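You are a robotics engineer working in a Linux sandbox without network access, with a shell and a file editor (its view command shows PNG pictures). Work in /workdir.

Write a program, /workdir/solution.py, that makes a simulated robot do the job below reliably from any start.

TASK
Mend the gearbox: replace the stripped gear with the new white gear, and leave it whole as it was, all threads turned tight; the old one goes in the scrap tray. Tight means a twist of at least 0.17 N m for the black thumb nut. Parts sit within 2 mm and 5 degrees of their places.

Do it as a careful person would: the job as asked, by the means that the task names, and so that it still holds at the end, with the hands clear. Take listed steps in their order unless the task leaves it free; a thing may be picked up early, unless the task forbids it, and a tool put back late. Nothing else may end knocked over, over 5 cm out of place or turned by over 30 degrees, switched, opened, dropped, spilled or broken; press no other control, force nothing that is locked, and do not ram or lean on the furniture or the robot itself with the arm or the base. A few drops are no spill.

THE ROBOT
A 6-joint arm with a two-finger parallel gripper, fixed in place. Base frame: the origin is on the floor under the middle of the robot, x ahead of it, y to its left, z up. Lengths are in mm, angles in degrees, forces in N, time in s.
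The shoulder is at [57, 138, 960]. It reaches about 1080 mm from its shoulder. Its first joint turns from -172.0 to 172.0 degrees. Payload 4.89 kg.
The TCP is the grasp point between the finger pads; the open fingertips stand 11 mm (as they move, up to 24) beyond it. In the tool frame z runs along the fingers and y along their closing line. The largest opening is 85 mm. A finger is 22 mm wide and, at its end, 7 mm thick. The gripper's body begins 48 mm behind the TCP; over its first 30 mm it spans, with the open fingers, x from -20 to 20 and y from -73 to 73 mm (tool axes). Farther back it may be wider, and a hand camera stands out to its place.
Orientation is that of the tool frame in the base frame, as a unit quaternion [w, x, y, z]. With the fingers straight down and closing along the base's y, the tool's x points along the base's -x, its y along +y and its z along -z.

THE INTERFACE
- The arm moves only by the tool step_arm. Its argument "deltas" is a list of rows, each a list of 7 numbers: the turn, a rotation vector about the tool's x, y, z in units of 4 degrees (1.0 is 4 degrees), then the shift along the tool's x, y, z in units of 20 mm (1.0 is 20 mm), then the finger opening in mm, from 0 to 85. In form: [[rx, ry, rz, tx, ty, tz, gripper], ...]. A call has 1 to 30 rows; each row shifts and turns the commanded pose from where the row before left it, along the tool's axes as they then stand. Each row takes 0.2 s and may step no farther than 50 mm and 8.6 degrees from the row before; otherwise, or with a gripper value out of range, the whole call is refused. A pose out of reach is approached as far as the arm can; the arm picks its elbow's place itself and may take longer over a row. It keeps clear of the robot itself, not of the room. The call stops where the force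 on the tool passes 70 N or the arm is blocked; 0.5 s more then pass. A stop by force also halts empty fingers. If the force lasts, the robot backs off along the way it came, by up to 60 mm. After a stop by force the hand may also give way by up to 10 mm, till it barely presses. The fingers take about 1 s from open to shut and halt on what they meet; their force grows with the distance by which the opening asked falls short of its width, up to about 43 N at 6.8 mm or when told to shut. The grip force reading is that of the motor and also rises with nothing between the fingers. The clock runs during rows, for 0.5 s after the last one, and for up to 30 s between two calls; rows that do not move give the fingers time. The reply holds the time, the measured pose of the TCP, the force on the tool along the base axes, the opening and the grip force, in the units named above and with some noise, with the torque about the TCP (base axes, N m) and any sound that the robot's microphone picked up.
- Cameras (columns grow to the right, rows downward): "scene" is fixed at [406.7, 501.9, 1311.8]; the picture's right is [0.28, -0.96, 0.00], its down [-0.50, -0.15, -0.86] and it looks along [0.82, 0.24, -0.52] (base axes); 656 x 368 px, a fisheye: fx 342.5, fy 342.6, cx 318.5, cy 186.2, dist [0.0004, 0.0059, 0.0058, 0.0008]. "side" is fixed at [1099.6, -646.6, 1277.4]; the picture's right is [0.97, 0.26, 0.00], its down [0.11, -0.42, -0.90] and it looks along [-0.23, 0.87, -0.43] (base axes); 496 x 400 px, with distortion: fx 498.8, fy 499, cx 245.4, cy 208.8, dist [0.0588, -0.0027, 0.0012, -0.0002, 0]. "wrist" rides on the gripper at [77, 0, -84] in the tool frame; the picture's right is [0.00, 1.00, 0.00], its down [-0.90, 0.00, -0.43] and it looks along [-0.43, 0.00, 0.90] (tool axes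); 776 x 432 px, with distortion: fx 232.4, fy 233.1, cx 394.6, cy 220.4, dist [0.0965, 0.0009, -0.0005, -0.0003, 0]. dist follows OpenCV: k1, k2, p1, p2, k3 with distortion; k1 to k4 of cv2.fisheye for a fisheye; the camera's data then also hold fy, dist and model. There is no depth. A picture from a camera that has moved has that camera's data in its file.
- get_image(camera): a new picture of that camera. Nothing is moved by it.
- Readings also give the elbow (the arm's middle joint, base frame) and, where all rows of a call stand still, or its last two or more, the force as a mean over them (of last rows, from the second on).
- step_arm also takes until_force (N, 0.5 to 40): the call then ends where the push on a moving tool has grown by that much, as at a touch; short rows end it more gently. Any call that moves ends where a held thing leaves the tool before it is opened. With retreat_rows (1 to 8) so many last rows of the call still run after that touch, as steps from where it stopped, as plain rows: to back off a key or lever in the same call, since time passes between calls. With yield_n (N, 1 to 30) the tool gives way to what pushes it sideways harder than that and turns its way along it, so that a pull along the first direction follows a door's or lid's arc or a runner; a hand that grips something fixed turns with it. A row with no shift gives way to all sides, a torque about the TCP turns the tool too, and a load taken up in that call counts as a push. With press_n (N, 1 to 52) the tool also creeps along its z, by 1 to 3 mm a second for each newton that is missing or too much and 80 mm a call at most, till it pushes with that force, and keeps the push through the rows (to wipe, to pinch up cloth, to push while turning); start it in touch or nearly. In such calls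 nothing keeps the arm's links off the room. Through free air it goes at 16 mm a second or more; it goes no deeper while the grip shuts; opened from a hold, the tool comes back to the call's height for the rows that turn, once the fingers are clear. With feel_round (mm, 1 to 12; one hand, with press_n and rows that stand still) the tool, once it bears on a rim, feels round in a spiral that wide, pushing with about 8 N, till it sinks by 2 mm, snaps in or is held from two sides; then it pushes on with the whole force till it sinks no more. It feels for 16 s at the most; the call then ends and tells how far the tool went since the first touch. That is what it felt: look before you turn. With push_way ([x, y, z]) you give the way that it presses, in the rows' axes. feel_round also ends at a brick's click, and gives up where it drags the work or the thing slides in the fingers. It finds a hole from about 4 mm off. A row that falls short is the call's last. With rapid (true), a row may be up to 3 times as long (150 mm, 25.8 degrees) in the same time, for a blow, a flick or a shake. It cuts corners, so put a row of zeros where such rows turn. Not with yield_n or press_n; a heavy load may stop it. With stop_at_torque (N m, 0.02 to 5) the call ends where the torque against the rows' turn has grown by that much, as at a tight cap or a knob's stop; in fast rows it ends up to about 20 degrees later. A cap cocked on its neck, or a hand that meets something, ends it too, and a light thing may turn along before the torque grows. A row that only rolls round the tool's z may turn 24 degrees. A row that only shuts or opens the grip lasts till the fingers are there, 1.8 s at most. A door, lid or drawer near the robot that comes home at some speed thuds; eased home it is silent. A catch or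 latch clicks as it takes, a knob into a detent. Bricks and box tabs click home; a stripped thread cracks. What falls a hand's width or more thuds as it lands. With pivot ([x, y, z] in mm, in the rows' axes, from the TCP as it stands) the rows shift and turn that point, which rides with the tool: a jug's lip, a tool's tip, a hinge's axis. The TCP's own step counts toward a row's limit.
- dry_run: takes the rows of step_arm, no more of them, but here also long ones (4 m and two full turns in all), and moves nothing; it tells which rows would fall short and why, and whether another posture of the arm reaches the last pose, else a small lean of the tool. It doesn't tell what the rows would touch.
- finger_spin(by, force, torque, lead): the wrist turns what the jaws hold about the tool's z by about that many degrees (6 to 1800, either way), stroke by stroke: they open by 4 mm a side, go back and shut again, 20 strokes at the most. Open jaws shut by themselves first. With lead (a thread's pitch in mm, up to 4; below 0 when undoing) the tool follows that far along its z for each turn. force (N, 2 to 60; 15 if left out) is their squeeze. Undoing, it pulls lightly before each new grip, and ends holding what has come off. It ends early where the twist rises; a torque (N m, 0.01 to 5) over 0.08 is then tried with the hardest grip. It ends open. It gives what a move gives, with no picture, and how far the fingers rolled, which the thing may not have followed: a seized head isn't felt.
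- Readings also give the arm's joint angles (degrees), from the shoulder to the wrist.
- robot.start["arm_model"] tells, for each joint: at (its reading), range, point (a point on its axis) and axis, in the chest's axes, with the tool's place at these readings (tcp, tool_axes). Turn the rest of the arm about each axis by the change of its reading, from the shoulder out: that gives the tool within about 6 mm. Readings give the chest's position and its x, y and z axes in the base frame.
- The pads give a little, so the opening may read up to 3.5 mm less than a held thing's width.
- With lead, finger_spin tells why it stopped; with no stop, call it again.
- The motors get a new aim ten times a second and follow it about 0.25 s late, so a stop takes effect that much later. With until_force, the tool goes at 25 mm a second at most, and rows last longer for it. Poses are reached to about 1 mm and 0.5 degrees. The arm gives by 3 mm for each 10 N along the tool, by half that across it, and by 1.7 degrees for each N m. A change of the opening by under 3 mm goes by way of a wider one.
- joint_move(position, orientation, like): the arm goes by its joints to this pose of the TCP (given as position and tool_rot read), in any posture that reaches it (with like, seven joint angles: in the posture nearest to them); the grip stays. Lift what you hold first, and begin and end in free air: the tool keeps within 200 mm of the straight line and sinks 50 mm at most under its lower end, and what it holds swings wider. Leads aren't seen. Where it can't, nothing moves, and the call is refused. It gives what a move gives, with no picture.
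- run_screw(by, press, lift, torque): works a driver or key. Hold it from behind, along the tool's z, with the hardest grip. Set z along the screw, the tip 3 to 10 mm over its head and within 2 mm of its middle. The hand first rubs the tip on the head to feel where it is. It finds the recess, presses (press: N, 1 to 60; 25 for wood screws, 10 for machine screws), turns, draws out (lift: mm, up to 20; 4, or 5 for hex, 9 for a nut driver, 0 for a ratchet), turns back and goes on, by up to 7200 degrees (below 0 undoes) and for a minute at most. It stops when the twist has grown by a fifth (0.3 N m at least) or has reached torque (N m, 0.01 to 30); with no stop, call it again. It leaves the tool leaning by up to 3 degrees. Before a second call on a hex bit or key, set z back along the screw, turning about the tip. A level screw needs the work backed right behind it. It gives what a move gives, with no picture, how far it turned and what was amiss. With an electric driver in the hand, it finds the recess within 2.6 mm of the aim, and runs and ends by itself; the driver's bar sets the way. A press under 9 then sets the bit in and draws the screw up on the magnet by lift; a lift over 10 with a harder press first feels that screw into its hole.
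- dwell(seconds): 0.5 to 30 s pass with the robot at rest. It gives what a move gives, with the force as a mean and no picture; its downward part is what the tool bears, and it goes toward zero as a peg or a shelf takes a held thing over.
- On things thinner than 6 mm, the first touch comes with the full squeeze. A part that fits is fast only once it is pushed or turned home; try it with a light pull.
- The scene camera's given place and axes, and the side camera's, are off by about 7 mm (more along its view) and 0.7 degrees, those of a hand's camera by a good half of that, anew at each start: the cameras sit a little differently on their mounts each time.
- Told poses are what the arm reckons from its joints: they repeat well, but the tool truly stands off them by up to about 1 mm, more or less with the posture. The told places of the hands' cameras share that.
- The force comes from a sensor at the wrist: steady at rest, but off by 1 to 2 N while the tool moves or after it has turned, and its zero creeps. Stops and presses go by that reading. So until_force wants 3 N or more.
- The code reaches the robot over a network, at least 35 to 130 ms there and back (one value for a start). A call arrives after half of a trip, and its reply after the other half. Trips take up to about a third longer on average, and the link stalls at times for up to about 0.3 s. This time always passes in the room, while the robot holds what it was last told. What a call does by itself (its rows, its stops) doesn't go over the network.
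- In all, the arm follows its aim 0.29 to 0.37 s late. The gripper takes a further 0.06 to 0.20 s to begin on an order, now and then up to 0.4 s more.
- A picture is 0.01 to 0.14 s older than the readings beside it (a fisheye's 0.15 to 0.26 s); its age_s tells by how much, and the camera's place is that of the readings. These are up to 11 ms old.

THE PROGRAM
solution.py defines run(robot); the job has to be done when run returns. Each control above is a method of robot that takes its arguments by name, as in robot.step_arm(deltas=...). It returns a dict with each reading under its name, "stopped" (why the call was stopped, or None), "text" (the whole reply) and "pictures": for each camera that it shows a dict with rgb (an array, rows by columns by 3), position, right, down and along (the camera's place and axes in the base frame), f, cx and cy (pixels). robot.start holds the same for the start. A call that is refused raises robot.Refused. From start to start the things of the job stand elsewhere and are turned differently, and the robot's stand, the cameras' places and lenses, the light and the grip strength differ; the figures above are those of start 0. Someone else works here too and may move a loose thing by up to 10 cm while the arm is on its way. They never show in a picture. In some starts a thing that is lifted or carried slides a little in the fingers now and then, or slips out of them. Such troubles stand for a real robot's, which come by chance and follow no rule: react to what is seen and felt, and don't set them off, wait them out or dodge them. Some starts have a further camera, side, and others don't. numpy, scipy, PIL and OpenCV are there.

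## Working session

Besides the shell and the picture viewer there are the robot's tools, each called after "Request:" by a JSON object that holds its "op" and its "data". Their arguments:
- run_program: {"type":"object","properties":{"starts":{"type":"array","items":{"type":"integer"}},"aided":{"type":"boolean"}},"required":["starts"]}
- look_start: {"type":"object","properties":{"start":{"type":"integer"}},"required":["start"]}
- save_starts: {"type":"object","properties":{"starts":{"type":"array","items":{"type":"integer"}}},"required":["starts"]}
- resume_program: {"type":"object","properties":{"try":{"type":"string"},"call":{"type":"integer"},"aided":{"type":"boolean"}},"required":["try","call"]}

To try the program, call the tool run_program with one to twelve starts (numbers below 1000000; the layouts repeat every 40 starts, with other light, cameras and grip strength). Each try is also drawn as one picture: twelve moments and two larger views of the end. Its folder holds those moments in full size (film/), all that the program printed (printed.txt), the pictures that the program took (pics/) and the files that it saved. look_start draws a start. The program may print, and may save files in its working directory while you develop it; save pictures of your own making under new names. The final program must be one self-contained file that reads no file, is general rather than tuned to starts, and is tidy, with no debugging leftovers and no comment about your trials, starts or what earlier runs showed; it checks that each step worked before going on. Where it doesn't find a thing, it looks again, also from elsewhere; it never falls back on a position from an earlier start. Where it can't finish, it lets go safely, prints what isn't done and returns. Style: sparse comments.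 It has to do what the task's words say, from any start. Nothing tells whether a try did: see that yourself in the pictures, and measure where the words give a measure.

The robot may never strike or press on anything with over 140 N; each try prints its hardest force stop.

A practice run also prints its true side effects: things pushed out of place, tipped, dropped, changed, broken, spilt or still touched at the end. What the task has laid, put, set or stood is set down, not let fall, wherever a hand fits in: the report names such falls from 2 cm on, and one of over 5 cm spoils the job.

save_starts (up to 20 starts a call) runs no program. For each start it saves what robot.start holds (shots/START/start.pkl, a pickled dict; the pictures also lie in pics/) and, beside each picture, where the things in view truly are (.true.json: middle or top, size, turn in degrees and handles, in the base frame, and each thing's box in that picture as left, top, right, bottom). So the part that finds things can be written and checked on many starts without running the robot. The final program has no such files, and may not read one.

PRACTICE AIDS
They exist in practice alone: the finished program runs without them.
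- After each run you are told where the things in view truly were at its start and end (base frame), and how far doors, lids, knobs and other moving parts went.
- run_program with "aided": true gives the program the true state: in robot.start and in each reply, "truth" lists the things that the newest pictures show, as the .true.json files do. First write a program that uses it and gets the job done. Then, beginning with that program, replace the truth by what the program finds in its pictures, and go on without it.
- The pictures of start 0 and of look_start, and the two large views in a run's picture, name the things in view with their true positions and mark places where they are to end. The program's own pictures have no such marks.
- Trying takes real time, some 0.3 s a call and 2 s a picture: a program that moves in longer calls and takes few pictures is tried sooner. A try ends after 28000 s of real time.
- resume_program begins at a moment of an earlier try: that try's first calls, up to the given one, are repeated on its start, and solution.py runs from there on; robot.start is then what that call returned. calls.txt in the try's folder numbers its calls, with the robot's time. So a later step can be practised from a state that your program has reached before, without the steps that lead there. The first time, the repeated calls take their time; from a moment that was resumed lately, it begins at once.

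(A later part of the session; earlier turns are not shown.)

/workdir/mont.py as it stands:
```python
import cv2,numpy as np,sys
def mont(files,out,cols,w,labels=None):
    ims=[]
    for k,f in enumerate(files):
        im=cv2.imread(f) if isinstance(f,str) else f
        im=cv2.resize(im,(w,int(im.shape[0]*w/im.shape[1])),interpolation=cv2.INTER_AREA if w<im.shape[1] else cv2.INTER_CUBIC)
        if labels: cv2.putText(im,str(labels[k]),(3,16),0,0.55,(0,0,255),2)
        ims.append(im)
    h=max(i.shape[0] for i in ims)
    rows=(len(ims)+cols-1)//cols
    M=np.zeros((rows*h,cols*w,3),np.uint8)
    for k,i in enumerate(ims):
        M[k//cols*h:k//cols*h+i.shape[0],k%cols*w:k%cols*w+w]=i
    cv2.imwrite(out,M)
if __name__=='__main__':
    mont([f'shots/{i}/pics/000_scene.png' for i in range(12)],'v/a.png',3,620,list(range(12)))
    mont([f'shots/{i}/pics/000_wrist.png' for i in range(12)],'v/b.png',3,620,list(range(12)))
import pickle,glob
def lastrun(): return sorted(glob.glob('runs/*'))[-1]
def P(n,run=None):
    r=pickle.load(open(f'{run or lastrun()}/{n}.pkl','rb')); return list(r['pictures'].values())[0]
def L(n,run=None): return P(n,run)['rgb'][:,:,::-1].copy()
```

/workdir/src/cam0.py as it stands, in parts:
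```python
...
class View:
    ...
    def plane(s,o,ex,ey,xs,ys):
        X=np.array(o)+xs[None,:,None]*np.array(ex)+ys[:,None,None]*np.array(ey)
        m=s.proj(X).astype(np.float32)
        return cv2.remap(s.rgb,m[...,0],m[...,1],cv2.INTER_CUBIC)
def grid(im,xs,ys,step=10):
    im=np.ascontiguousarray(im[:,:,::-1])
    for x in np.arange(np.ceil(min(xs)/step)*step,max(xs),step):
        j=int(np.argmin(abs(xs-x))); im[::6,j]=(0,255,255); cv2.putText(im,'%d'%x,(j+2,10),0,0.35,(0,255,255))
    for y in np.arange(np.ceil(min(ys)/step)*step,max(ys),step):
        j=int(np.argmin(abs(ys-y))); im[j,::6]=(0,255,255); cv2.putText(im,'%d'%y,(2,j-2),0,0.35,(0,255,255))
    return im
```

Request:
{"op": "run_program", "data": {"starts": [1,2], "aided": true}}

```text
start 1: the program ran to its end; ended at 77 s after 58 calls; force stops 0; side effects: none; picture: runs/007_start1/film.png
truly, at the start (base frame, mm): gearbox frame middle [619.0, 412.0, 788.0], turned -70.0 degrees; gearbox cover middle [619.0, 412.0, 824.0], turned -70.0 degrees; white gear middle [518.0, 615.0, 768.0], turned 33.0 degrees; blue gear middle [623.0, 401.0, 805.0], turned -70.0 degrees; green gear middle [635.0, 369.0, 809.0], turned -70.0 degrees; black thumb nut middle [590.0, 492.0, 826.0], turned -70.0 degrees; black thumb nut middle [648.0, 332.0, 826.0], turned -70.0 degrees; stripped gear middle [613.0, 434.0, 801.0], turned -70.0 degrees; tray scrap top [789.0, 280.0, 754.0], turned -44.0 degrees; spares tray middle [480.0, 602.0, 754.0], turned -27.0 degrees
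truly, at the end (base frame, mm): gearbox frame middle [619.0, 412.0, 788.0], turned -70.0 degrees; gearbox cover middle [619.0, 412.0, 824.0], turned -70.0 degrees; white gear middle [518.0, 615.0, 768.0], turned 33.0 degrees; blue gear middle [623.0, 401.0, 805.0], turned -70.0 degrees; green gear middle [635.0, 369.0, 809.0], turned -70.0 degrees; black thumb nut middle [590.0, 492.0, 826.0], turned -70.0 degrees; black thumb nut middle [648.0, 332.0, 826.0], turned -70.0 degrees; stripped gear middle [613.0, 434.0, 801.0], turned -70.0 degrees; tray scrap top [789.0, 280.0, 754.0], turned -44.0 degrees; scrap tray middle [789.0, 280.0, 760.0], turned -44.0 degrees; wooden piece tray middle [882.0, 437.0, 757.0], turned -41.0 degrees; white rook middle [848.0, 560.0, 770.0], turned -53.0 degrees; white knight middle [838.0, 571.0, 770.0], turned 49.0 degrees; white bishop middle [827.0, 582.0, 771.0], turned -19.0 degrees; white king middle [815.0, 593.0, 773.0], turned -45.0 degrees; white queen middle [804.0, 604.0, 772.0], turned -33.0 degrees
1.2 0. ] [ 0.2 -0.1  0.5] [0.0, -0.001, 1.0, 0.0]
jog2z [0.2 1.2 0. ] [ 0.4 -0.2  0. ] [0.0, -0.001, 1.0, 0.0]
jog2z [-0.   1.2  0. ] [ 0.1  0.3 -0.2] [0.0, -0.001, 1.0, 0.0]
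jog20 [-0.  1.  0.] [-0.4  0.   0.3] [0.0, -0.001, 1.0, 0.0]
jog20 [-0.   0.8  0. ] [-0.2  0.3  0.3] [0.0, -0.001, 1.0, 0.0]
jog20 [-0.   0.6  0. ] [-0.3  0.2  0.3] [0.0, -0.001, 1.0, 0.0]
jog20 [-0.   0.4  0. ] [-0.7  0.1  0.5] [0.0, -0.001, 1.0, 0.0]
y.2 [-0.   0.6  0. ] [-0.7 -0.1  0.6] [0.0, -0.001, 1.0, 0.0]
y.2 [-0.   0.8  0. ] [-0.7 -0.3  0.6] [0.0, -0.001, 1.0, 0.0]
y.2 [-0.  1.  0.] [0.  0.2 0.5] [0.0, -0.001, 1.0, 0.0]
y.2 [-0.   1.2  0. ] [0.  0.  0.6] [0.0, -0.001, 1.0, 0.0]
y.2 [-0.   1.4  0. ] [ 0.  -0.2  0.6] [0.0, -0.001, 1.0, 0.0]
y.2 [-0.   1.6  0. ] [ 0.  -0.4  0.6] [0.0, -0.001, 1.0, 0.0]
y.2 [-0.   1.8  0. ] [ 0.  -0.6  0.6] [0.0, -0.001, 1.0, 0.0]
y.2 [-0.  2.  0.] [-0.8 -0.1  0.5] [0.0, -0.001, 1.0, 0.0]
y.2 [-0.   2.2  0. ] [-0.8 -0.2  0.5] [0.0, -0.001, 1.0, 0.0]
y.2 [-0.   2.4  0. ] [0.1 0.3 0.5] [0.0, -0.001, 1.0, 0.0]
y-.2 [-0.   2.2  0. ] [0.1 0.4 0.5] [0.0, -0.001, 1.0, 0.0]
y-.2 [-0.  2.  0.] [0.1 0.6 0.5] [0.0, -0.001, 1.0, 0.0]
y-.2 [-0.   1.8  0. ] [-0.6  0.   0.5] [0.0, -0.001, 1.0, 0.0]
y-.2 [-0.   1.6  0. ] [-0.6  0.2  0.4] [0.0, -0.001, 1.0, 0.0]
y-.2 [-0.   1.4  0. ] [ 0.1 -0.2  0.4] [0.0, -0.001, 1.0, 0.0]
y-.2 [-0.   1.2  0. ] [0.1 0.  0.4] [0.0, -0.001, 1.0, 0.0]
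y-.2 [-0.  1.  0.] [0.1 0.2 0.4] [0.0, -0.001, 1.0, 0.0]
y-.2 [-0.   0.8  0. ] [0.1 0.4 0.4] [0.0, -0.001, 1.0, 0.0]
y-.2 [-0.   0.6  0. ] [0.1 0.6 0.4] [0.0, -0.001, 1.0, 0.0]
y-.2 [-0.   0.4  0. ] [0.1 0.8 0.4] [0.0, -0.001, 1.0, 0.0]
slow [ -0.    0.4 -10. ] [ 0.  -0.1  0.2] [0.0, -0.001, 1.0, 0.0]
up [-0.   0.4  0. ] [0.  0.  0.4] [0.0, -0.001, 1.0, 0.0]
slow [ -0.    0.4 -10. ] [0.  0.2 0. ] [0.0, -0.001, 1.0, 0.0]
up [-0.   0.4  0. ] [0.1 0.1 0.6] [0.0, -0.001, 1.0, 0.0]
slow [ -0.    0.4 -10. ] [ 0.4  0.2 -0.2] [0.0, -0.001, 1.0, 0.0]
up [-0.   0.4  0. ] [0.1 0.2 0.2] [0.0, -0.001, 1.0, 0.0]
far [89.8 90.6  0. ] [-0.5  0.2 -0.2] [0.0, -0.001, 1.0, -0.001]
z [89.8 90.6  0. ] [-0.4  0.   0.2] [0.0, -0.001, 1.0, 0.0]
dn [89.8 90.6 -4. ] [-0.4 -0.2  0.2] [0.0, -0.001, 1.0, 0.0]
back [-0.   0.4  0. ] [ 0.  -0.2  0.3] [0.0, -0.001, 1.0, 0.0]
far [89.8 90.6  0. ] [-0.1  0.   0.1] [0.0, -0.001, 1.0, 0.0]
z [89.8 90.6  0. ] [-0.  -0.2  0.5] [0.0, -0.001, 1.0, 0.0]
dn [89.8 90.6 -4. ] [ 0.1 -0.2  0.5] [0.0, -0.001, 1.0, 0.0]
back [-0.   0.4  0. ] [-0.6 -0.1  0.5] [0.0, -0.001, 1.0, 0.0]

start 2: the program ran to its end; ended at 78 s after 58 calls; force stops 0; side effects: none; picture: runs/007_start2/film.png
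truly, at the start (base frame, mm): gearbox frame middle [771.0, 470.0, 788.0], turned -61.0 degrees; gearbox cover middle [771.0, 470.0, 824.0], turned -61.0 degrees; white gear middle [591.0, 590.0, 768.0], turned 117.0 degrees; blue gear middle [776.0, 460.0, 805.0], turned -61.0 degrees; green gear middle [793.0, 430.0, 809.0], turned -61.0 degrees; black thumb nut middle [730.0, 545.0, 826.0], turned -61.0 degrees; black thumb nut middle [812.0, 395.0, 826.0], turned -61.0 degrees; stripped gear middle [762.0, 491.0, 801.0], turned -61.0 degrees; tray scrap top [774.0, 222.0, 754.0], turned -47.0 degrees; scrap tray middle [774.0, 222.0, 760.0], turned -47.0 degrees
truly, at the end (base frame, mm): gearbox frame middle [771.0, 470.0, 788.0], turned -61.0 degrees; gearbox cover middle [771.0, 470.0, 824.0], turned -61.0 degrees; white gear middle [591.0, 590.0, 768.0], turned 117.0 degrees; blue gear middle [776.0, 460.0, 805.0], turned -61.0 degrees; green gear middle [793.0, 430.0, 809.0], turned -61.0 degrees; black thumb nut middle [730.0, 545.0, 826.0], turned -61.0 degrees; black thumb nut middle [812.0, 395.0, 826.0], turned -61.0 degrees; stripped gear middle [762.0, 491.0, 801.0], turned -61.0 degrees; tray scrap top [774.0, 222.0, 754.0], turned -47.0 degrees; white rook middle [843.0, 565.0, 770.0], turned -16.0 degrees; white knight middle [853.0, 554.0, 770.0], turned 59.0 degrees; white bishop middle [865.0, 544.0, 771.0], turned -16.0 degrees; white queen middle [875.0, 533.0, 772.0], turned -33.0 degrees; white king middle [886.0, 522.0, 773.0], turned -45.0 degrees; white pawn middle [853.0, 577.0, 768.0], turned -52.0 degrees; white pawn middle [865.0, 566.0, 768.0], turned -46.0 degrees
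 [0.001, -0.001, 1.0, 0.0]
jog2z [-0.   1.2 -0. ] [ 0.2 -0.2  0.4] [0.001, -0.001, 1.0, 0.0]
jog20 [-0.  1. -0.] [0.2 0.  0.1] [0.001, -0.001, 1.0, 0.0]
jog20 [-0.   0.8 -0. ] [0.2 0.2 0.1] [0.001, -0.001, 1.0, 0.0]
jog20 [-0.   0.6 -0. ] [ 0.3  0.4 -0.3] [0.001, -0.001, 1.0, 0.0]
jog20 [-0.   0.4 -0. ] [ 0.   0.5 -0.1] [0.001, -0.001, 1.0, 0.0]
y.2 [-0.   0.6 -0. ] [0.  0.3 0.1] [0.001, -0.001, 1.0, 0.0]
y.2 [-0.   0.8 -0. ] [0.  0.1 0. ] [0.001, -0.001, 1.0, 0.0]
y.2 [-0.  1. -0.] [ 0.  -0.1  0. ] [0.001, -0.001, 1.0, 0.0]
y.2 [-0.   1.2 -0. ] [ 0.  -0.3  0. ] [0.001, -0.001, 1.0, 0.0]
y.2 [-0.   1.4 -0. ] [ 0.  -0.5  0. ] [0.001, -0.001, 1.0, 0.0]
y.2 [-0.   1.6 -0. ] [-0.5  0.3  0. ] [0.001, -0.001, 1.0, 0.0]
y.2 [-0.   1.8 -0. ] [-0.5  0.1  0.1] [0.001, -0.001, 1.0, 0.0]
y.2 [-0.  2. -0.] [-0.5 -0.1  0.1] [0.001, -0.001, 1.0, 0.0]
y.2 [-0.   2.2 -0. ] [ 0.5 -0.3  0. ] [0.001, -0.001, 1.0, 0.0]
y.2 [-0.   2.4 -0. ] [ 0.5 -0.4  0.1] [0.001, -0.001, 1.0, 0.0]
y-.2 [-0.   2.2 -0. ] [ 0.5 -0.2  0.1] [0.001, -0.001, 1.0, 0.0]
y-.2 [-0.  2. -0.] [0.5 0.  0.1] [0.001, -0.001, 1.0, 0.0]
y-.2 [-0.   1.8 -0. ] [0.5 0.1 0.1] [0.001, -0.001, 1.0, 0.0]
y-.2 [-0.   1.6 -0. ] [0.5 0.3 0.1] [0.001, -0.001, 1.0, 0.0]
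y-.2 [-0.   1.4 -0. ] [0.5 0.6 0.1] [0.001, -0.001, 1.0, 0.0]
y-.2 [-0.   1.2 -0. ] [-0.1  0.1  0.2] [0.001, -0.001, 1.0, 0.0]
y-.2 [-0.  1. -0.] [-0.2  0.4  0.1] [0.001, -0.001, 1.0, 0.0]
y-.2 [-0.   0.8 -0. ] [-0.1  0.6  0.1] [0.001, -0.001, 1.0, 0.0]
y-.2 [-0.   0.6 -0. ] [-0.1  0.8  0.1] [0.001, -0.001, 1.0, 0.0]
y-.2 [-0.   0.4 -0. ] [ 0.  -0.2  0. ] [0.001, -0.001, 1.0, 0.0]
slow [  0.    0.4 -10. ] [ 0.4 -0.   0.6] [0.001, -0.001, 1.0, 0.0]
up [-0.   0.4 -0. ] [ 0.1 -0.3 -0.2] [0.001, -0.001, 1.0, 0.0]
slow [  0.    0.4 -10. ] [ 0.2 -0.   0.5] [0.001, -0.001, 1.0, 0.0]
up [-0.   0.4 -0. ] [ 0.3 -0.1 -0.2] [0.001, -0.001, 1.0, 0.0]
slow [  0.    0.4 -10. ] [ 0.4 -0.  -0.1] [0.001, -0.001, 1.0, 0.0]
up [-0.   0.4 -0. ] [ 0.5 -0.2  0.2] [0.001, -0.001, 1.0, 0.0]
far [89.8 90.6  0.2] [0.2 0.3 0.1] [0.002, -0.001, 1.0, 0.0]
z [89.8 90.6  0.2] [ 0.3  0.  -0.1] [0.001, -0.001, 1.0, 0.0]
dn [89.8 90.6 -3.8] [0.1 0.1 0. ] [0.001, -0.001, 1.0, 0.0]
back [-0.   0.4 -0. ] [-0.1 -0.1  0.3] [0.001, -0.001, 1.0, 0.0]
far [89.8 90.6  0.2] [-0.4 -0.3 -0.4] [0.001, -0.001, 1.0, 0.0]
z [89.8 90.6  0.2] [-0.2 -0.6 -0.3] [0.001, -0.001, 1.0, 0.0]
dn [89.8 90.6 -3.8] [-0.2 -0.7  0.3] [0.001, -0.001, 1.0, 0.0]
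back [-0.   0.4 -0. ] [0.4 0.  0.5] [0.001, -0.001, 1.0, 0.0]
```

```bash
cd /workdir; paste $(ls -d runs/*/printed.txt | tail -2) | sed 's/  */ /g'; ls -l --time-style=full-iso $(ls -d runs/* | tail -2) | cut -c30-
```

```text
jog3 [0.2 0. 0. ] [-0.1 -0. 0.2] [0.0, -0.001, 1.0, 0.0]	jog3 [0.2 0. 0. ] [-0.2 -0. -0.1] [0.001, -0.001, 1.0, 0.0]
jog3 [0.4 0. 0. ] [-0.3 -0. 0.3] [0.0, -0.001, 1.0, 0.0]	jog3 [0.4 0. 0. ] [ 0.2 0.2 -0. ] [0.001, -0.001, 1.0, 0.0]
jog3 [0.6 0. 0. ] [-0.5 -0. 0.3] [0.0, -0.001, 1.0, 0.0]	jog3 [0.6 0. 0. ] [ 0. 0.1 -0.1] [0.001, -0.001, 1.0, 0.0]
jog3 [0.8 0. 0. ] [0. 0.4 0.8] [0.0, -0.001, 1.0, 0.0]	jog3 [0.8 0. 0. ] [-0.2 0.1 0.4] [0.001, -0.001, 1.0, 0.0]
jog3 [1. 0. 0.] [-0.2 0.4 0.7] [0.0, -0.001, 1.0, 0.0]	jog3 [1. 0. 0.] [ 0.3 0.4 -0. ] [0.001, -0.001, 1.0, 0.0]
jog3 [1.2 0. 0. ] [-0.4 0.4 0.6] [0.0, -0.001, 1.0, 0.0]	jog3 [1.2 0. 0. ] [ 0. 0.4 -0.1] [0.001, -0.001, 1.0, 0.0]
jog2x [1.2 0.2 0. ] [-0.4 0.2 0.7] [0.0, -0.001, 1.0, 0.0]	jog2x [1.2 0.2 0. ] [ 0. 0.3 -0.2] [0.001, -0.001, 1.0, 0.0]
jog2x [1.2 0.4 0. ] [-0.4 -0. 0.5] [0.0, -0.001, 1.0, 0.0]	jog2x [1.2 0.4 0. ] [-0.1 -0. -0.2] [0.001, -0.001, 1.0, 0.0]
jog2x [1.2 0.6 0. ] [-0.4 -0.2 0.8] [0.0, -0.001, 1.0, 0.0]	jog2x [1.2 0.6 0. ] [-0.2 -0.2 0.3] [0.001, -0.001, 1.0, 0.0]
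jog2x [1.2 0.8 0. ] [0.3 0.3 0.1] [0.0, -0.001, 1.0, 0.0]	jog2x [1.2 0.8 0. ] [ 0.7 -0.3 0.3] [0.001, -0.001, 1.0, 0.0]
jog2x [1.2 1. 0. ] [0.3 0.1 0. ] [0.0, -0.001, 1.0, 0.0]	jog2x [1.2 1. 0. ] [-0.3 0.5 0.3] [0.001, -0.001, 1.0, 0.0]
jog2x [1.2 1.2 0. ] [ 0.4 -0. 0.3] [0.0, -0.001, 1.0, 0.0]	jog2x [1.2 1.2 0. ] [ 0. 0.3 -0.3] [0.001, -0.001, 1.0, 0.0]
jog2z [1. 1.2 0. ] [-0.1 0.7 0.7] [0.0, -0.001, 1.0, 0.0]	jog2z [1. 1.2 0. ] [0. 0.2 0.6] [0.001, -0.001, 1.0, 0.0]
jog2z [0.8 1.2 0. ] [0. 0.4 0.3] [0.0, -0.001, 1.0, 0.0]	jog2z [0.8 1.2 0. ] [0.2 0.1 0.5] [0.001, -0.001, 1.0, 0.0]
jog2z [0.6 1.2 0. ] [0.3 0.4 0.6] [0.0, -0.001, 1.0, 0.0]	jog2z [0.6 1.2 0. ] [0.4 0.1 0.6] [0.001, -0.001, 1.0, 0.0]
jog2z [0.4 1.2 0. ] [ 0.2 -0.1 0.5] [0.0, -0.001, 1.0, 0.0]	jog2z [0.4 1.2 0. ] [-0.1 -0.2 -0.1] [0.001, -0.001, 1.0, 0.0]
jog2z [0.2 1.2 0. ] [ 0.4 -0.2 0. ] [0.0, -0.001, 1.0, 0.0]	jog2z [0.2 1.2 0. ] [ 0.1 -0.2 -0.1] [0.001, -0.001, 1.0, 0.0]
jog2z [-0. 1.2 0. ] [ 0.1 0.3 -0.2] [0.0, -0.001, 1.0, 0.0]	jog2z [-0. 1.2 -0. ] [ 0.2 -0.2 0.4] [0.001, -0.001, 1.0, 0.0]
jog20 [-0. 1. 0.] [-0.4 0. 0.3] [0.0, -0.001, 1.0, 0.0]	jog20 [-0. 1. -0.] [0.2 0. 0.1] [0.001, -0.001, 1.0, 0.0]
jog20 [-0. 0.8 0. ] [-0.2 0.3 0.3] [0.0, -0.001, 1.0, 0.0]	jog20 [-0. 0.8 -0. ] [0.2 0.2 0.1] [0.001, -0.001, 1.0, 0.0]
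jog20 [-0. 0.6 0. ] [-0.3 0.2 0.3] [0.0, -0.001, 1.0, 0.0]	jog20 [-0. 0.6 -0. ] [ 0.3 0.4 -0.3] [0.001, -0.001, 1.0, 0.0]
jog20 [-0. 0.4 0. ] [-0.7 0.1 0.5] [0.0, -0.001, 1.0, 0.0]	jog20 [-0. 0.4 -0. ] [ 0. 0.5 -0.1] [0.001, -0.001, 1.0, 0.0]
y.2 [-0. 0.6 0. ] [-0.7 -0.1 0.6] [0.0, -0.001, 1.0, 0.0]	y.2 [-0. 0.6 -0. ] [0. 0.3 0.1] [0.001, -0.001, 1.0, 0.0]
y.2 [-0. 0.8 0. ] [-0.7 -0.3 0.6] [0.0, -0.001, 1.0, 0.0]	y.2 [-0. 0.8 -0. ] [0. 0.1 0. ] [0.001, -0.001, 1.0, 0.0]
y.2 [-0. 1. 0.] [0. 0.2 0.5] [0.0, -0.001, 1.0, 0.0]	y.2 [-0. 1. -0.] [ 0. -0.1 0. ] [0.001, -0.001, 1.0, 0.0]
y.2 [-0. 1.2 0. ] [0. 0. 0.6] [0.0, -0.001, 1.0, 0.0]	y.2 [-0. 1.2 -0. ] [ 0. -0.3 0. ] [0.001, -0.001, 1.0, 0.0]
y.2 [-0. 1.4 0. ] [ 0. -0.2 0.6] [0.0, -0.001, 1.0, 0.0]	y.2 [-0. 1.4 -0. ] [ 0. -0.5 0. ] [0.001, -0.001, 1.0, 0.0]
y.2 [-0. 1.6 0. ] [ 0. -0.4 0.6] [0.0, -0.001, 1.0, 0.0]	y.2 [-0. 1.6 -0. ] [-0.5 0.3 0. ] [0.001, -0.001, 1.0, 0.0]
y.2 [-0. 1.8 0. ] [ 0. -0.6 0.6] [0.0, -0.001, 1.0, 0.0]	y.2 [-0. 1.8 -0. ] [-0.5 0.1 0.1] [0.001, -0.001, 1.0, 0.0]
y.2 [-0. 2. 0.] [-0.8 -0.1 0.5] [0.0, -0.001, 1.0, 0.0]	y.2 [-0. 2. -0.] [-0.5 -0.1 0.1] [0.001, -0.001, 1.0, 0.0]
y.2 [-0. 2.2 0. ] [-0.8 -0.2 0.5] [0.0, -0.001, 1.0, 0.0]	y.2 [-0. 2.2 -0. ] [ 0.5 -0.3 0. ] [0.001, -0.001, 1.0, 0.0]
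y.2 [-0. 2.4 0. ] [0.1 0.3 0.5] [0.0, -0.001, 1.0, 0.0]	y.2 [-0. 2.4 -0. ] [ 0.5 -0.4 0.1] [0.001, -0.001, 1.0, 0.0]
y-.2 [-0. 2.2 0. ] [0.1 0.4 0.5] [0.0, -0.001, 1.0, 0.0]	y-.2 [-0. 2.2 -0. ] [ 0.5 -0.2 0.1] [0.001, -0.001, 1.0, 0.0]
y-.2 [-0. 2. 0.] [0.1 0.6 0.5] [0.0, -0.001, 1.0, 0.0]	y-.2 [-0. 2. -0.] [0.5 0. 0.1] [0.001, -0.001, 1.0, 0.0]
y-.2 [-0. 1.8 0. ] [-0.6 0. 0.5] [0.0, -0.001, 1.0, 0.0]	y-.2 [-0. 1.8 -0. ] [0.5 0.1 0.1] [0.001, -0.001, 1.0, 0.0]
y-.2 [-0. 1.6 0. ] [-0.6 0.2 0.4] [0.0, -0.001, 1.0, 0.0]	y-.2 [-0. 1.6 -0. ] [0.5 0.3 0.1] [0.001, -0.001, 1.0, 0.0]
y-.2 [-0. 1.4 0. ] [ 0.1 -0.2 0.4] [0.0, -0.001, 1.0, 0.0]	y-.2 [-0. 1.4 -0. ] [0.5 0.6 0.1] [0.001, -0.001, 1.0, 0.0]
y-.2 [-0. 1.2 0. ] [0.1 0. 0.4] [0.0, -0.001, 1.0, 0.0]	y-.2 [-0. 1.2 -0. ] [-0.1 0.1 0.2] [0.001, -0.001, 1.0, 0.0]
y-.2 [-0. 1. 0.] [0.1 0.2 0.4] [0.0, -0.001, 1.0, 0.0]	y-.2 [-0. 1. -0.] [-0.2 0.4 0.1] [0.001, -0.001, 1.0, 0.0]
y-.2 [-0. 0.8 0. ] [0.1 0.4 0.4] [0.0, -0.001, 1.0, 0.0]	y-.2 [-0. 0.8 -0. ] [-0.1 0.6 0.1] [0.001, -0.001, 1.0, 0.0]
y-.2 [-0. 0.6 0. ] [0.1 0.6 0.4] [0.0, -0.001, 1.0, 0.0]	y-.2 [-0. 0.6 -0. ] [-0.1 0.8 0.1] [0.001, -0.001, 1.0, 0.0]
y-.2 [-0. 0.4 0. ] [0.1 0.8 0.4] [0.0, -0.001, 1.0, 0.0]	y-.2 [-0. 0.4 -0. ] [ 0. -0.2 0. ] [0.001, -0.001, 1.0, 0.0]
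slow [ -0. 0.4 -10. ] [ 0. -0.1 0.2] [0.0, -0.001, 1.0, 0.0]	slow [ 0. 0.4 -10. ] [ 0.4 -0. 0.6] [0.001, -0.001, 1.0, 0.0]
up [-0. 0.4 0. ] [0. 0. 0.4] [0.0, -0.001, 1.0, 0.0]	up [-0. 0.4 -0. ] [ 0.1 -0.3 -0.2] [0.001, -0.001, 1.0, 0.0]
slow [ -0. 0.4 -10. ] [0. 0.2 0. ] [0.0, -0.001, 1.0, 0.0]	slow [ 0. 0.4 -10. ] [ 0.2 -0. 0.5] [0.001, -0.001, 1.0, 0.0]
up [-0. 0.4 0. ] [0.1 0.1 0.6] [0.0, -0.001, 1.0, 0.0]	up [-0. 0.4 -0. ] [ 0.3 -0.1 -0.2] [0.001, -0.001, 1.0, 0.0]
slow [ -0. 0.4 -10. ] [ 0.4 0.2 -0.2] [0.0, -0.001, 1.0, 0.0]	slow [ 0. 0.4 -10. ] [ 0.4 -0. -0.1] [0.001, -0.001, 1.0, 0.0]
up [-0. 0.4 0. ] [0.1 0.2 0.2] [0.0, -0.001, 1.0, 0.0]	up [-0. 0.4 -0. ] [ 0.5 -0.2 0.2] [0.001, -0.001, 1.0, 0.0]
far [89.8 90.6 0. ] [-0.5 0.2 -0.2] [0.0, -0.001, 1.0, -0.001]	far [89.8 90.6 0.2] [0.2 0.3 0.1] [0.002, -0.001, 1.0, 0.0]
z [89.8 90.6 0. ] [-0.4 0. 0.2] [0.0, -0.001, 1.0, 0.0]	z [89.8 90.6 0.2] [ 0.3 0. -0.1] [0.001, -0.001, 1.0, 0.0]
dn [89.8 90.6 -4. ] [-0.4 -0.2 0.2] [0.0, -0.001, 1.0, 0.0]	dn [89.8 90.6 -3.8] [0.1 0.1 0. ] [0.001, -0.001, 1.0, 0.0]
back [-0. 0.4 0. ] [ 0. -0.2 0.3] [0.0, -0.001, 1.0, 0.0]	back [-0. 0.4 -0. ] [-0.1 -0.1 0.3] [0.001, -0.001, 1.0, 0.0]
far [89.8 90.6 0. ] [-0.1 0. 0.1] [0.0, -0.001, 1.0, 0.0]	far [89.8 90.6 0.2] [-0.4 -0.3 -0.4] [0.001, -0.001, 1.0, 0.0]
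z [89.8 90.6 0. ] [-0. -0.2 0.5] [0.0, -0.001, 1.0, 0.0]	z [89.8 90.6 0.2] [-0.2 -0.6 -0.3] [0.001, -0.001, 1.0, 0.0]
dn [89.8 90.6 -4. ] [ 0.1 -0.2 0.5] [0.0, -0.001, 1.0, 0.0]	dn [89.8 90.6 -3.8] [-0.2 -0.7 0.3] [0.001, -0.001, 1.0, 0.0]
back [-0. 0.4 0. ] [-0.6 -0.1 0.5] [0.0, -0.001, 1.0, 0.0]	back [-0. 0.4 -0. ] [0.4 0. 0.5] [0.001, -0.001, 1.0, 0.0]


086 1970-01-01 00:00:00.000000000 +0000 calls.txt
096 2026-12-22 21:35:48.304297382 +0000 film
605 1970-01-01 00:00:00.000000000 +0000 film.png
096 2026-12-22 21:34:20.097392424 +0000 pics
402 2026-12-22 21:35:39.036297044 +0000 printed.txt
991 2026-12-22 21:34:19.783791853 +0000 solution.py



086 1970-01-01 00:00:00.000000000 +0000 calls.txt
096 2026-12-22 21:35:50.556297465 +0000 film
856 1970-01-01 00:00:00.000000000 +0000 film.png
096 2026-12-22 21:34:26.318866173 +0000 pics
526 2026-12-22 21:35:41.624297138 +0000 printed.txt
991 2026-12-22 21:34:25.998906092 +0000 solution.py
```

```bash
cd /workdir; python3 - <<'E'
import sys; sys.path.insert(0,'src')
from mont import *; from cam0 import *
yaw=np.radians(-74); u=np.array([np.cos(yaw),np.sin(yaw),0]); n=np.array([-u[1],u[0],0]); c=np.array([762.6,435,0])
xs=np.arange(-112,112,1/7); zs=np.arange(840,775,-1/7); ys=np.arange(42,-42,-1/7)
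R='runs/004_start0'
a=grid(View(P('p6',R)).plane(c,u,[0,0,1],xs,zs),xs,zs)
b=grid(View(P('p3',R)).plane(c+[0,0,820],u,n,xs,ys[150:-150]),xs,ys[150:-150])
d=grid(View(P('p3',R)).plane(c+[0,0,785],u,n,xs,ys),xs,ys)
cv2.imwrite('v/a.png',np.vstack([a,b,d]))
E
```

```text
(no output)
```

View /workdir/v/a.png

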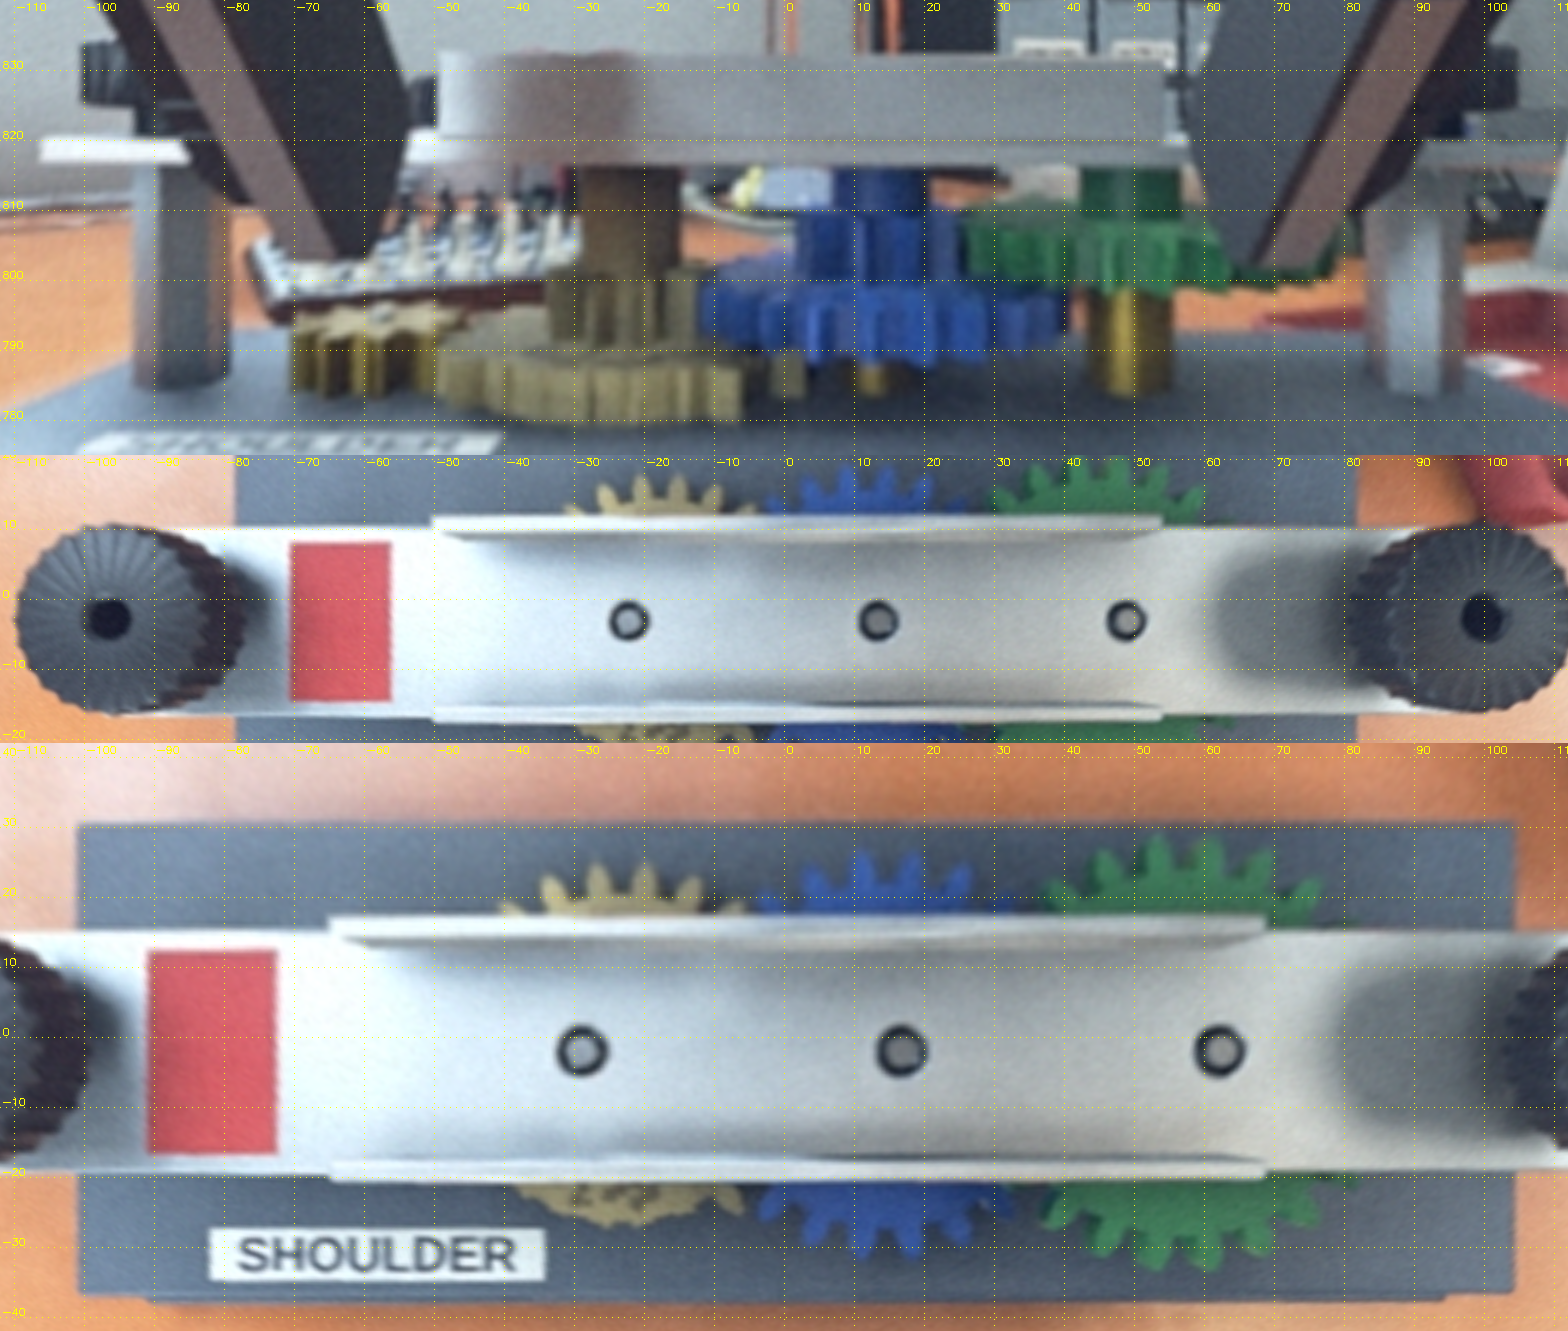

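```bash
cd /workdir; cat > src/lib1.py <<'E'
import numpy as np, cv2, pickle
from scipy.spatial.transform import Rotation as Rot
FLIP = np.diag([-1.0, 1.0, -1.0])
def quat_R(q):
    return Rot.from_quat([q[1], q[2], q[3], q[0]]).as_matrix()
def down(yaw, pitch=0.0):
    return Rot.from_euler('z', yaw, degrees=True).as_matrix() @ FLIP @ Rot.from_euler('y', pitch, degrees=True).as_matrix()
def tr(r,*names):
    for t in r.get('truth',[]):
        if any(n in t['name'] for n in names): print('      ',t['name'],t.get('centre'),t['yaw'],t.get('tilt'),t.get('foot_top_z'))
STD=('time_s','position','tool_rot','contact_force','ft_torque','opening','grasp_force','joint angles','elbow','chest position','chest axes',"joints allow a turn about the tool's z of")
class Arm:
    def __init__(s, robot):
        s.r = robot; s.last = robot.start; s.grip = 85.0
        s.cp, s.cR = s.p, s.R
    @property
    def p(s): return np.array(s.last['position'], float)
    @property
    def R(s): return quat_R(s.last['tool_rot'])
    @property
    def F(s): return np.array(s.last.get('mean force', s.last['contact_force']))
    def sync(s, g=1.0):
        s.cp = s.cp + g * (s.p - s.cp)
        s.cR = s.cR @ Rot.from_rotvec(g * Rot.from_matrix(s.cR.T @ s.R).as_rotvec()).as_matrix()
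    def rows(s, p=None, R=None, step=40, turn=8, roll=None):
        rv = Rot.from_matrix(s.cR.T @ R).as_rotvec() if R is not None else np.radians([0, 0, roll or 0])
        d = np.zeros(3) if p is None else np.asarray(p, float) - s.cp
        n = max(1, int(np.ceil(max(np.linalg.norm(d) / step, np.degrees(np.linalg.norm(rv)) / turn))))
        out = []
        for k in range(n):
            out.append([float(v) for v in (*(np.degrees(rv) / n / 4), *(s.cR.T @ d / n / 20), s.grip)])
            s.cR = s.cR @ Rot.from_rotvec(rv / n).as_matrix()
        s.cp = s.cp + d
        return out
    def still(s, n): return [[0, 0, 0, 0, 0, 0, s.grip]] * n
    def step(s, rows, **kw):
        for i in range(0, len(rows), 30):
            s.last = s.r.step_arm(deltas=rows[i:i + 30], **kw)
            if s.last['stopped']:
                s.sync(); break
        if 'press_n' in kw or 'yield_n' in kw: s.sync()
        return s.last
    def move(s, p=None, R=None, step=40, turn=8, roll=None, rest=0, free=False, **kw):
        s.step(s.rows(p, R, step, turn, roll) + s.still(rest), **kw)
        if free: s.sync(0.4)
    def jaws(s, w, n=1, **kw):
        s.grip = float(w)
        return s.step(s.still(n), **kw)
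    def show(s, tag=''):
        l = s.last
        e = Rot.from_matrix(s.R @ FLIP).as_euler('ZYX', degrees=True)
        print(tag, 't', l['time_s'], l['position'], 'e',np.round(s.p-s.cp,1), np.round(e, 1), 'F', l['contact_force'], 'T', l['ft_torque'], 'o', l['opening'], l['grasp_force'], [x for x in l['text'].split('\n') if x.split(':')[0] not in STD] or '')
    def pic(s, name, *names):
        r = s.r.get_image(camera='wrist'); r['reading']=s.last
        pickle.dump(r, open(name + '.pkl', 'wb')); tr(r,*names)
        return r
def at(p,z): return np.array([p[0],p[1],z],float)
E
cat src/lib1.py > solution.py; cat >> solution.py <<'E'
def run(robot):
    a = Arm(robot)
    c = np.array([762.6, 435, 0.]); yaw = -74; H=yaw+90
    u = np.array([np.cos(np.radians(yaw)), np.sin(np.radians(yaw)), 0]); n=np.array([-u[1],u[0],0])
    a.move(at(c,900),down(H),free=True,rest=1)
    for k,(A,park) in enumerate(((c-85*u,[640,480]),(c+85*u,[660,420]))):
        a.grip=36
        q1=a.last['joint angles'][0]
        a.move(at(A,870),down(H),free=True,rest=1); a.move(at(A,870),down(H),free=True)
        a.move(roll=165-a.last['joint angles'][6],turn=23.9,free=True); a.show('over')
        a.move(at(A,846),step=12,rest=3); a.show('at'); F0=a.F
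        for i in range(9):
            a.jaws(15,3); a.show('grip%d'%i)
            try:
                a.move(a.cp+[0,0,0.75],roll=-330,turn=23.9,rest=3)
            except robot.Refused as e:
                print(e); a.sync(); a.move(roll=-330,turn=23.9); a.move(a.cp+[0,0,.75],rest=3)
            a.show(' turned')
            if i>=3:
                f=a.F[2]; a.move(a.cp+[0,0,1.5],rest=3); a.show(' pull')
                if a.F[2]-F0[2]>-1: break
                a.move(a.cp-[0,0,1.5])
            a.jaws(34); 
            if k==0: a.pic('u%d'%i,'nut')
            a.move(roll=330,turn=23.9)
        a.move(a.cp+[0,0,20],step=5); a.move(roll=165,turn=23.9); a.move(a.cp,down(H)); a.pic('nut%d_up'%k,'nut','frame')
        a.move(at(park,870),free=True); a.move(at(park,782),rest=3); a.show('low')
        a.move(at(park,770),step=1,until_force=3); a.show('set'); a.jaws(40); a.show(); a.pic('nut%d_set'%k,'nut')
        a.move(at(park,810)); a.pic('nut%d_810'%k); a.move(at(park,880),free=True)
    a.move(at(c,880),free=True); a.pic('nonuts'); a.move(at(c+70*n,860),free=True); a.pic('nonuts_top')
E
```

```text
(no output)
```

Request:
{"op": "run_program", "data": {"starts": [0], "aided": true}}

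```text
start 0: the program ran to its end; ended at 243 s after 124 calls; force stops 0; side effects: none; picture: runs/008_start0/film.png
truly, at the start (base frame, mm): gearbox frame middle [763.0, 435.0, 788.0], turned -74.0 degrees; gearbox cover middle [763.0, 435.0, 824.0], turned -74.0 degrees; white gear middle [633.0, 661.0, 768.0], turned -3.0 degrees; blue gear middle [766.0, 424.0, 805.0], turned -74.0 degrees; green gear middle [775.0, 391.0, 809.0], turned -74.0 degrees; black thumb nut middle [739.0, 517.0, 826.0], turned -74.0 degrees; black thumb nut middle [786.0, 353.0, 826.0], turned -74.0 degrees; stripped gear middle [758.0, 458.0, 801.0], turned -74.0 degrees; tray scrap top [899.0, 287.0, 754.0], turned -52.0 degrees
truly, at the end (base frame, mm): gearbox frame middle [762.0, 435.0, 788.0], turned -74.0 degrees; gearbox cover middle [762.0, 435.0, 824.0], turned -74.0 degrees; white gear middle [633.0, 661.0, 768.0], turned -3.0 degrees; blue gear middle [765.0, 424.0, 805.0], turned -74.0 degrees; green gear middle [775.0, 391.0, 809.0], turned -74.0 degrees; black thumb nut middle [639.0, 480.0, 756.0], turned -102.0 degrees; black thumb nut middle [786.0, 353.0, 831.0], turned 16.0 degrees; stripped gear middle [758.0, 458.0, 801.0], turned -74.0 degrees; tray scrap top [899.0, 287.0, 754.0], turned -52.0 degrees; scrap tray middle [899.0, 287.0, 760.0], turned -52.0 degrees; spare white queen middle [1037.0, 408.0, 765.0], turned -45.0 degrees; wooden piece tray middle [1023.0, 437.0, 757.0], turned -41.0 degrees; white rook middle [989.0, 560.0, 770.0], turned -53.0 degrees; white knight middle [979.0, 571.0, 770.0], turned 49.0 degrees; white bishop middle [968.0, 582.0, 771.0], turned -19.0 degrees; clock lever middle [1222.0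, 275.0, 800.0], turned to 3.5 degrees (shut -4.0, open 4.0)
truly, parts that move: clock lever turns from -4 (shut) to 4 (open) degrees: 3.5 at the start, 3.5 to 3.5 on the way, 3.5 at the end
]']
grip6 t 189.2 [786.3, 352.9, 854.1] e [ 0.3 -0.4  3.6] [-1.487e+02  0.000e+00 -1.000e-01] F [0.5, -3.1, -0.6] T [0.26, 0.06, 0.06] o 23.2 41.7 ['mean force: [0.46, -3.37, -0.46]']
 turned t 193.4 [785.9, 353.2, 855.4] e [-0.1 -0.1  4.1] [-1.787e+02 -1.000e-01 -1.000e-01] F [0.7, 2.5, -1.4] T [-0.24, 0.06, -0.04] o 23.2 42.1 ['mean force: [0.71, 2.66, -1.19]']
 pull t 194.9 [786.2, 353.2, 857.4] e [ 0.2 -0.1  4.6] [-1.787e+02 -1.000e-01 -1.000e-01] F [0.4, 2.9, -1.3] T [-0.28, 0.04, -0.04] o 23.2 42.1 ['mean force: [0.4, 2.6, -1.28]']
grip7 t 202.3 [785.9, 353.3, 855.1] e [-0.1  0.   3.9] [-148.7   -0.    -0.3] F [0.6, -3.4, -0.4] T [0.34, 0.09, 0.05] o 23.2 42.1 ['mean force: [0.47, -3.4, -0.38]']
 turned t 206.4 [785.9, 353.2, 856.8] e [-0.1 -0.1  4.8] [-179.    0.    0.] F [0.7, 2.9, -0.9] T [-0.29, 0.09, -0.04] o 23.2 41.8 ['mean force: [0.68, 2.66, -1.01]']
 pull t 207.9 [785.9, 353.2, 858.2] e [-0.1 -0.1  4.7] [-179.    0.    0.] F [0.3, 2.6, -1.4] T [-0.24, 0.04, -0.05] o 23.2 42.0 ['mean force: [0.47, 2.53, -1.31]']
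grip8 t 216.9 [785.9, 353.3, 857.3] e [-0.1  0.   5.3] [-1.487e+02  1.000e-01 -1.000e-01] F [0.4, -3.3, -0.1] T [0.31, 0.06, 0.05] o 23.2 42.0 ['mean force: [0.73, -3.34, -0.25]']
 turned t 221.0 [786.1, 353.1, 858.0] e [ 0.1 -0.2  5.2] [-1.789e+02 -1.000e-01 -0.000e+00] F [0.5, 2.4, -1.2] T [-0.21, 0.06, -0.04] o 23.2 41.5 ['mean force: [0.56, 2.51, -1.19]']
 pull t 222.6 [786.0, 353.1, 859.6] e [-0.  -0.2  5.4] [-1.789e+02 -1.000e-01 -0.000e+00] F [0.5, 2.6, -1.3] T [-0.25, 0.06, -0.05] o 23.2 41.6 ['mean force: [0.45, 2.64, -1.25]']
       gearbox frame [762.0, 435.0, 788.0] -74.0 0 [750.0, 826.0]
       black thumb nut [639.0, 480.0, 756.0] -102.0 0 [750.0, 763.0]
       black thumb nut [786.0, 353.0, 831.0] 16.0 0 [825.0, 838.0]
low t 234.5 [922.1, 302.1, 866.8] e [ 262.1 -117.9   84.8] [-159.     0.2   -0.2] F [0.6, -3.2, -0.3] T [0.32, 0.11, 0.05] o 34.0 0.1 ['out of reach, approached as far as the arm can: row 1 (row 1: joint 3 at its end (1 is at the shoulder); short by 25.0 mm and 0.0 degrees)']
set t 237.6 [922.8, 302.4, 855.0] e [ 262.8 -117.6   85. ] [-159.     0.2   -0.2] F [0.2, 0.5, 0.2] T [-0.07, 0.02, 0.01] o 34.0 0.1 
 t 239.0 [922.8, 302.5, 854.9] e [ 262.8 -117.5   84.9] [-159.     0.2   -0.2] F [-0.2, 0.4, 0.3] T [-0.06, -0.04, 0.02] o 40.0 0.1 ['mean force: [0.02, 0.32, 0.3]']
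       black thumb nut [639.0, 480.0, 756.0] -102.0 0 [750.0, 763.0]
       black thumb nut [786.0, 353.0, 831.0] 16.0 0 [825.0, 838.0]
```

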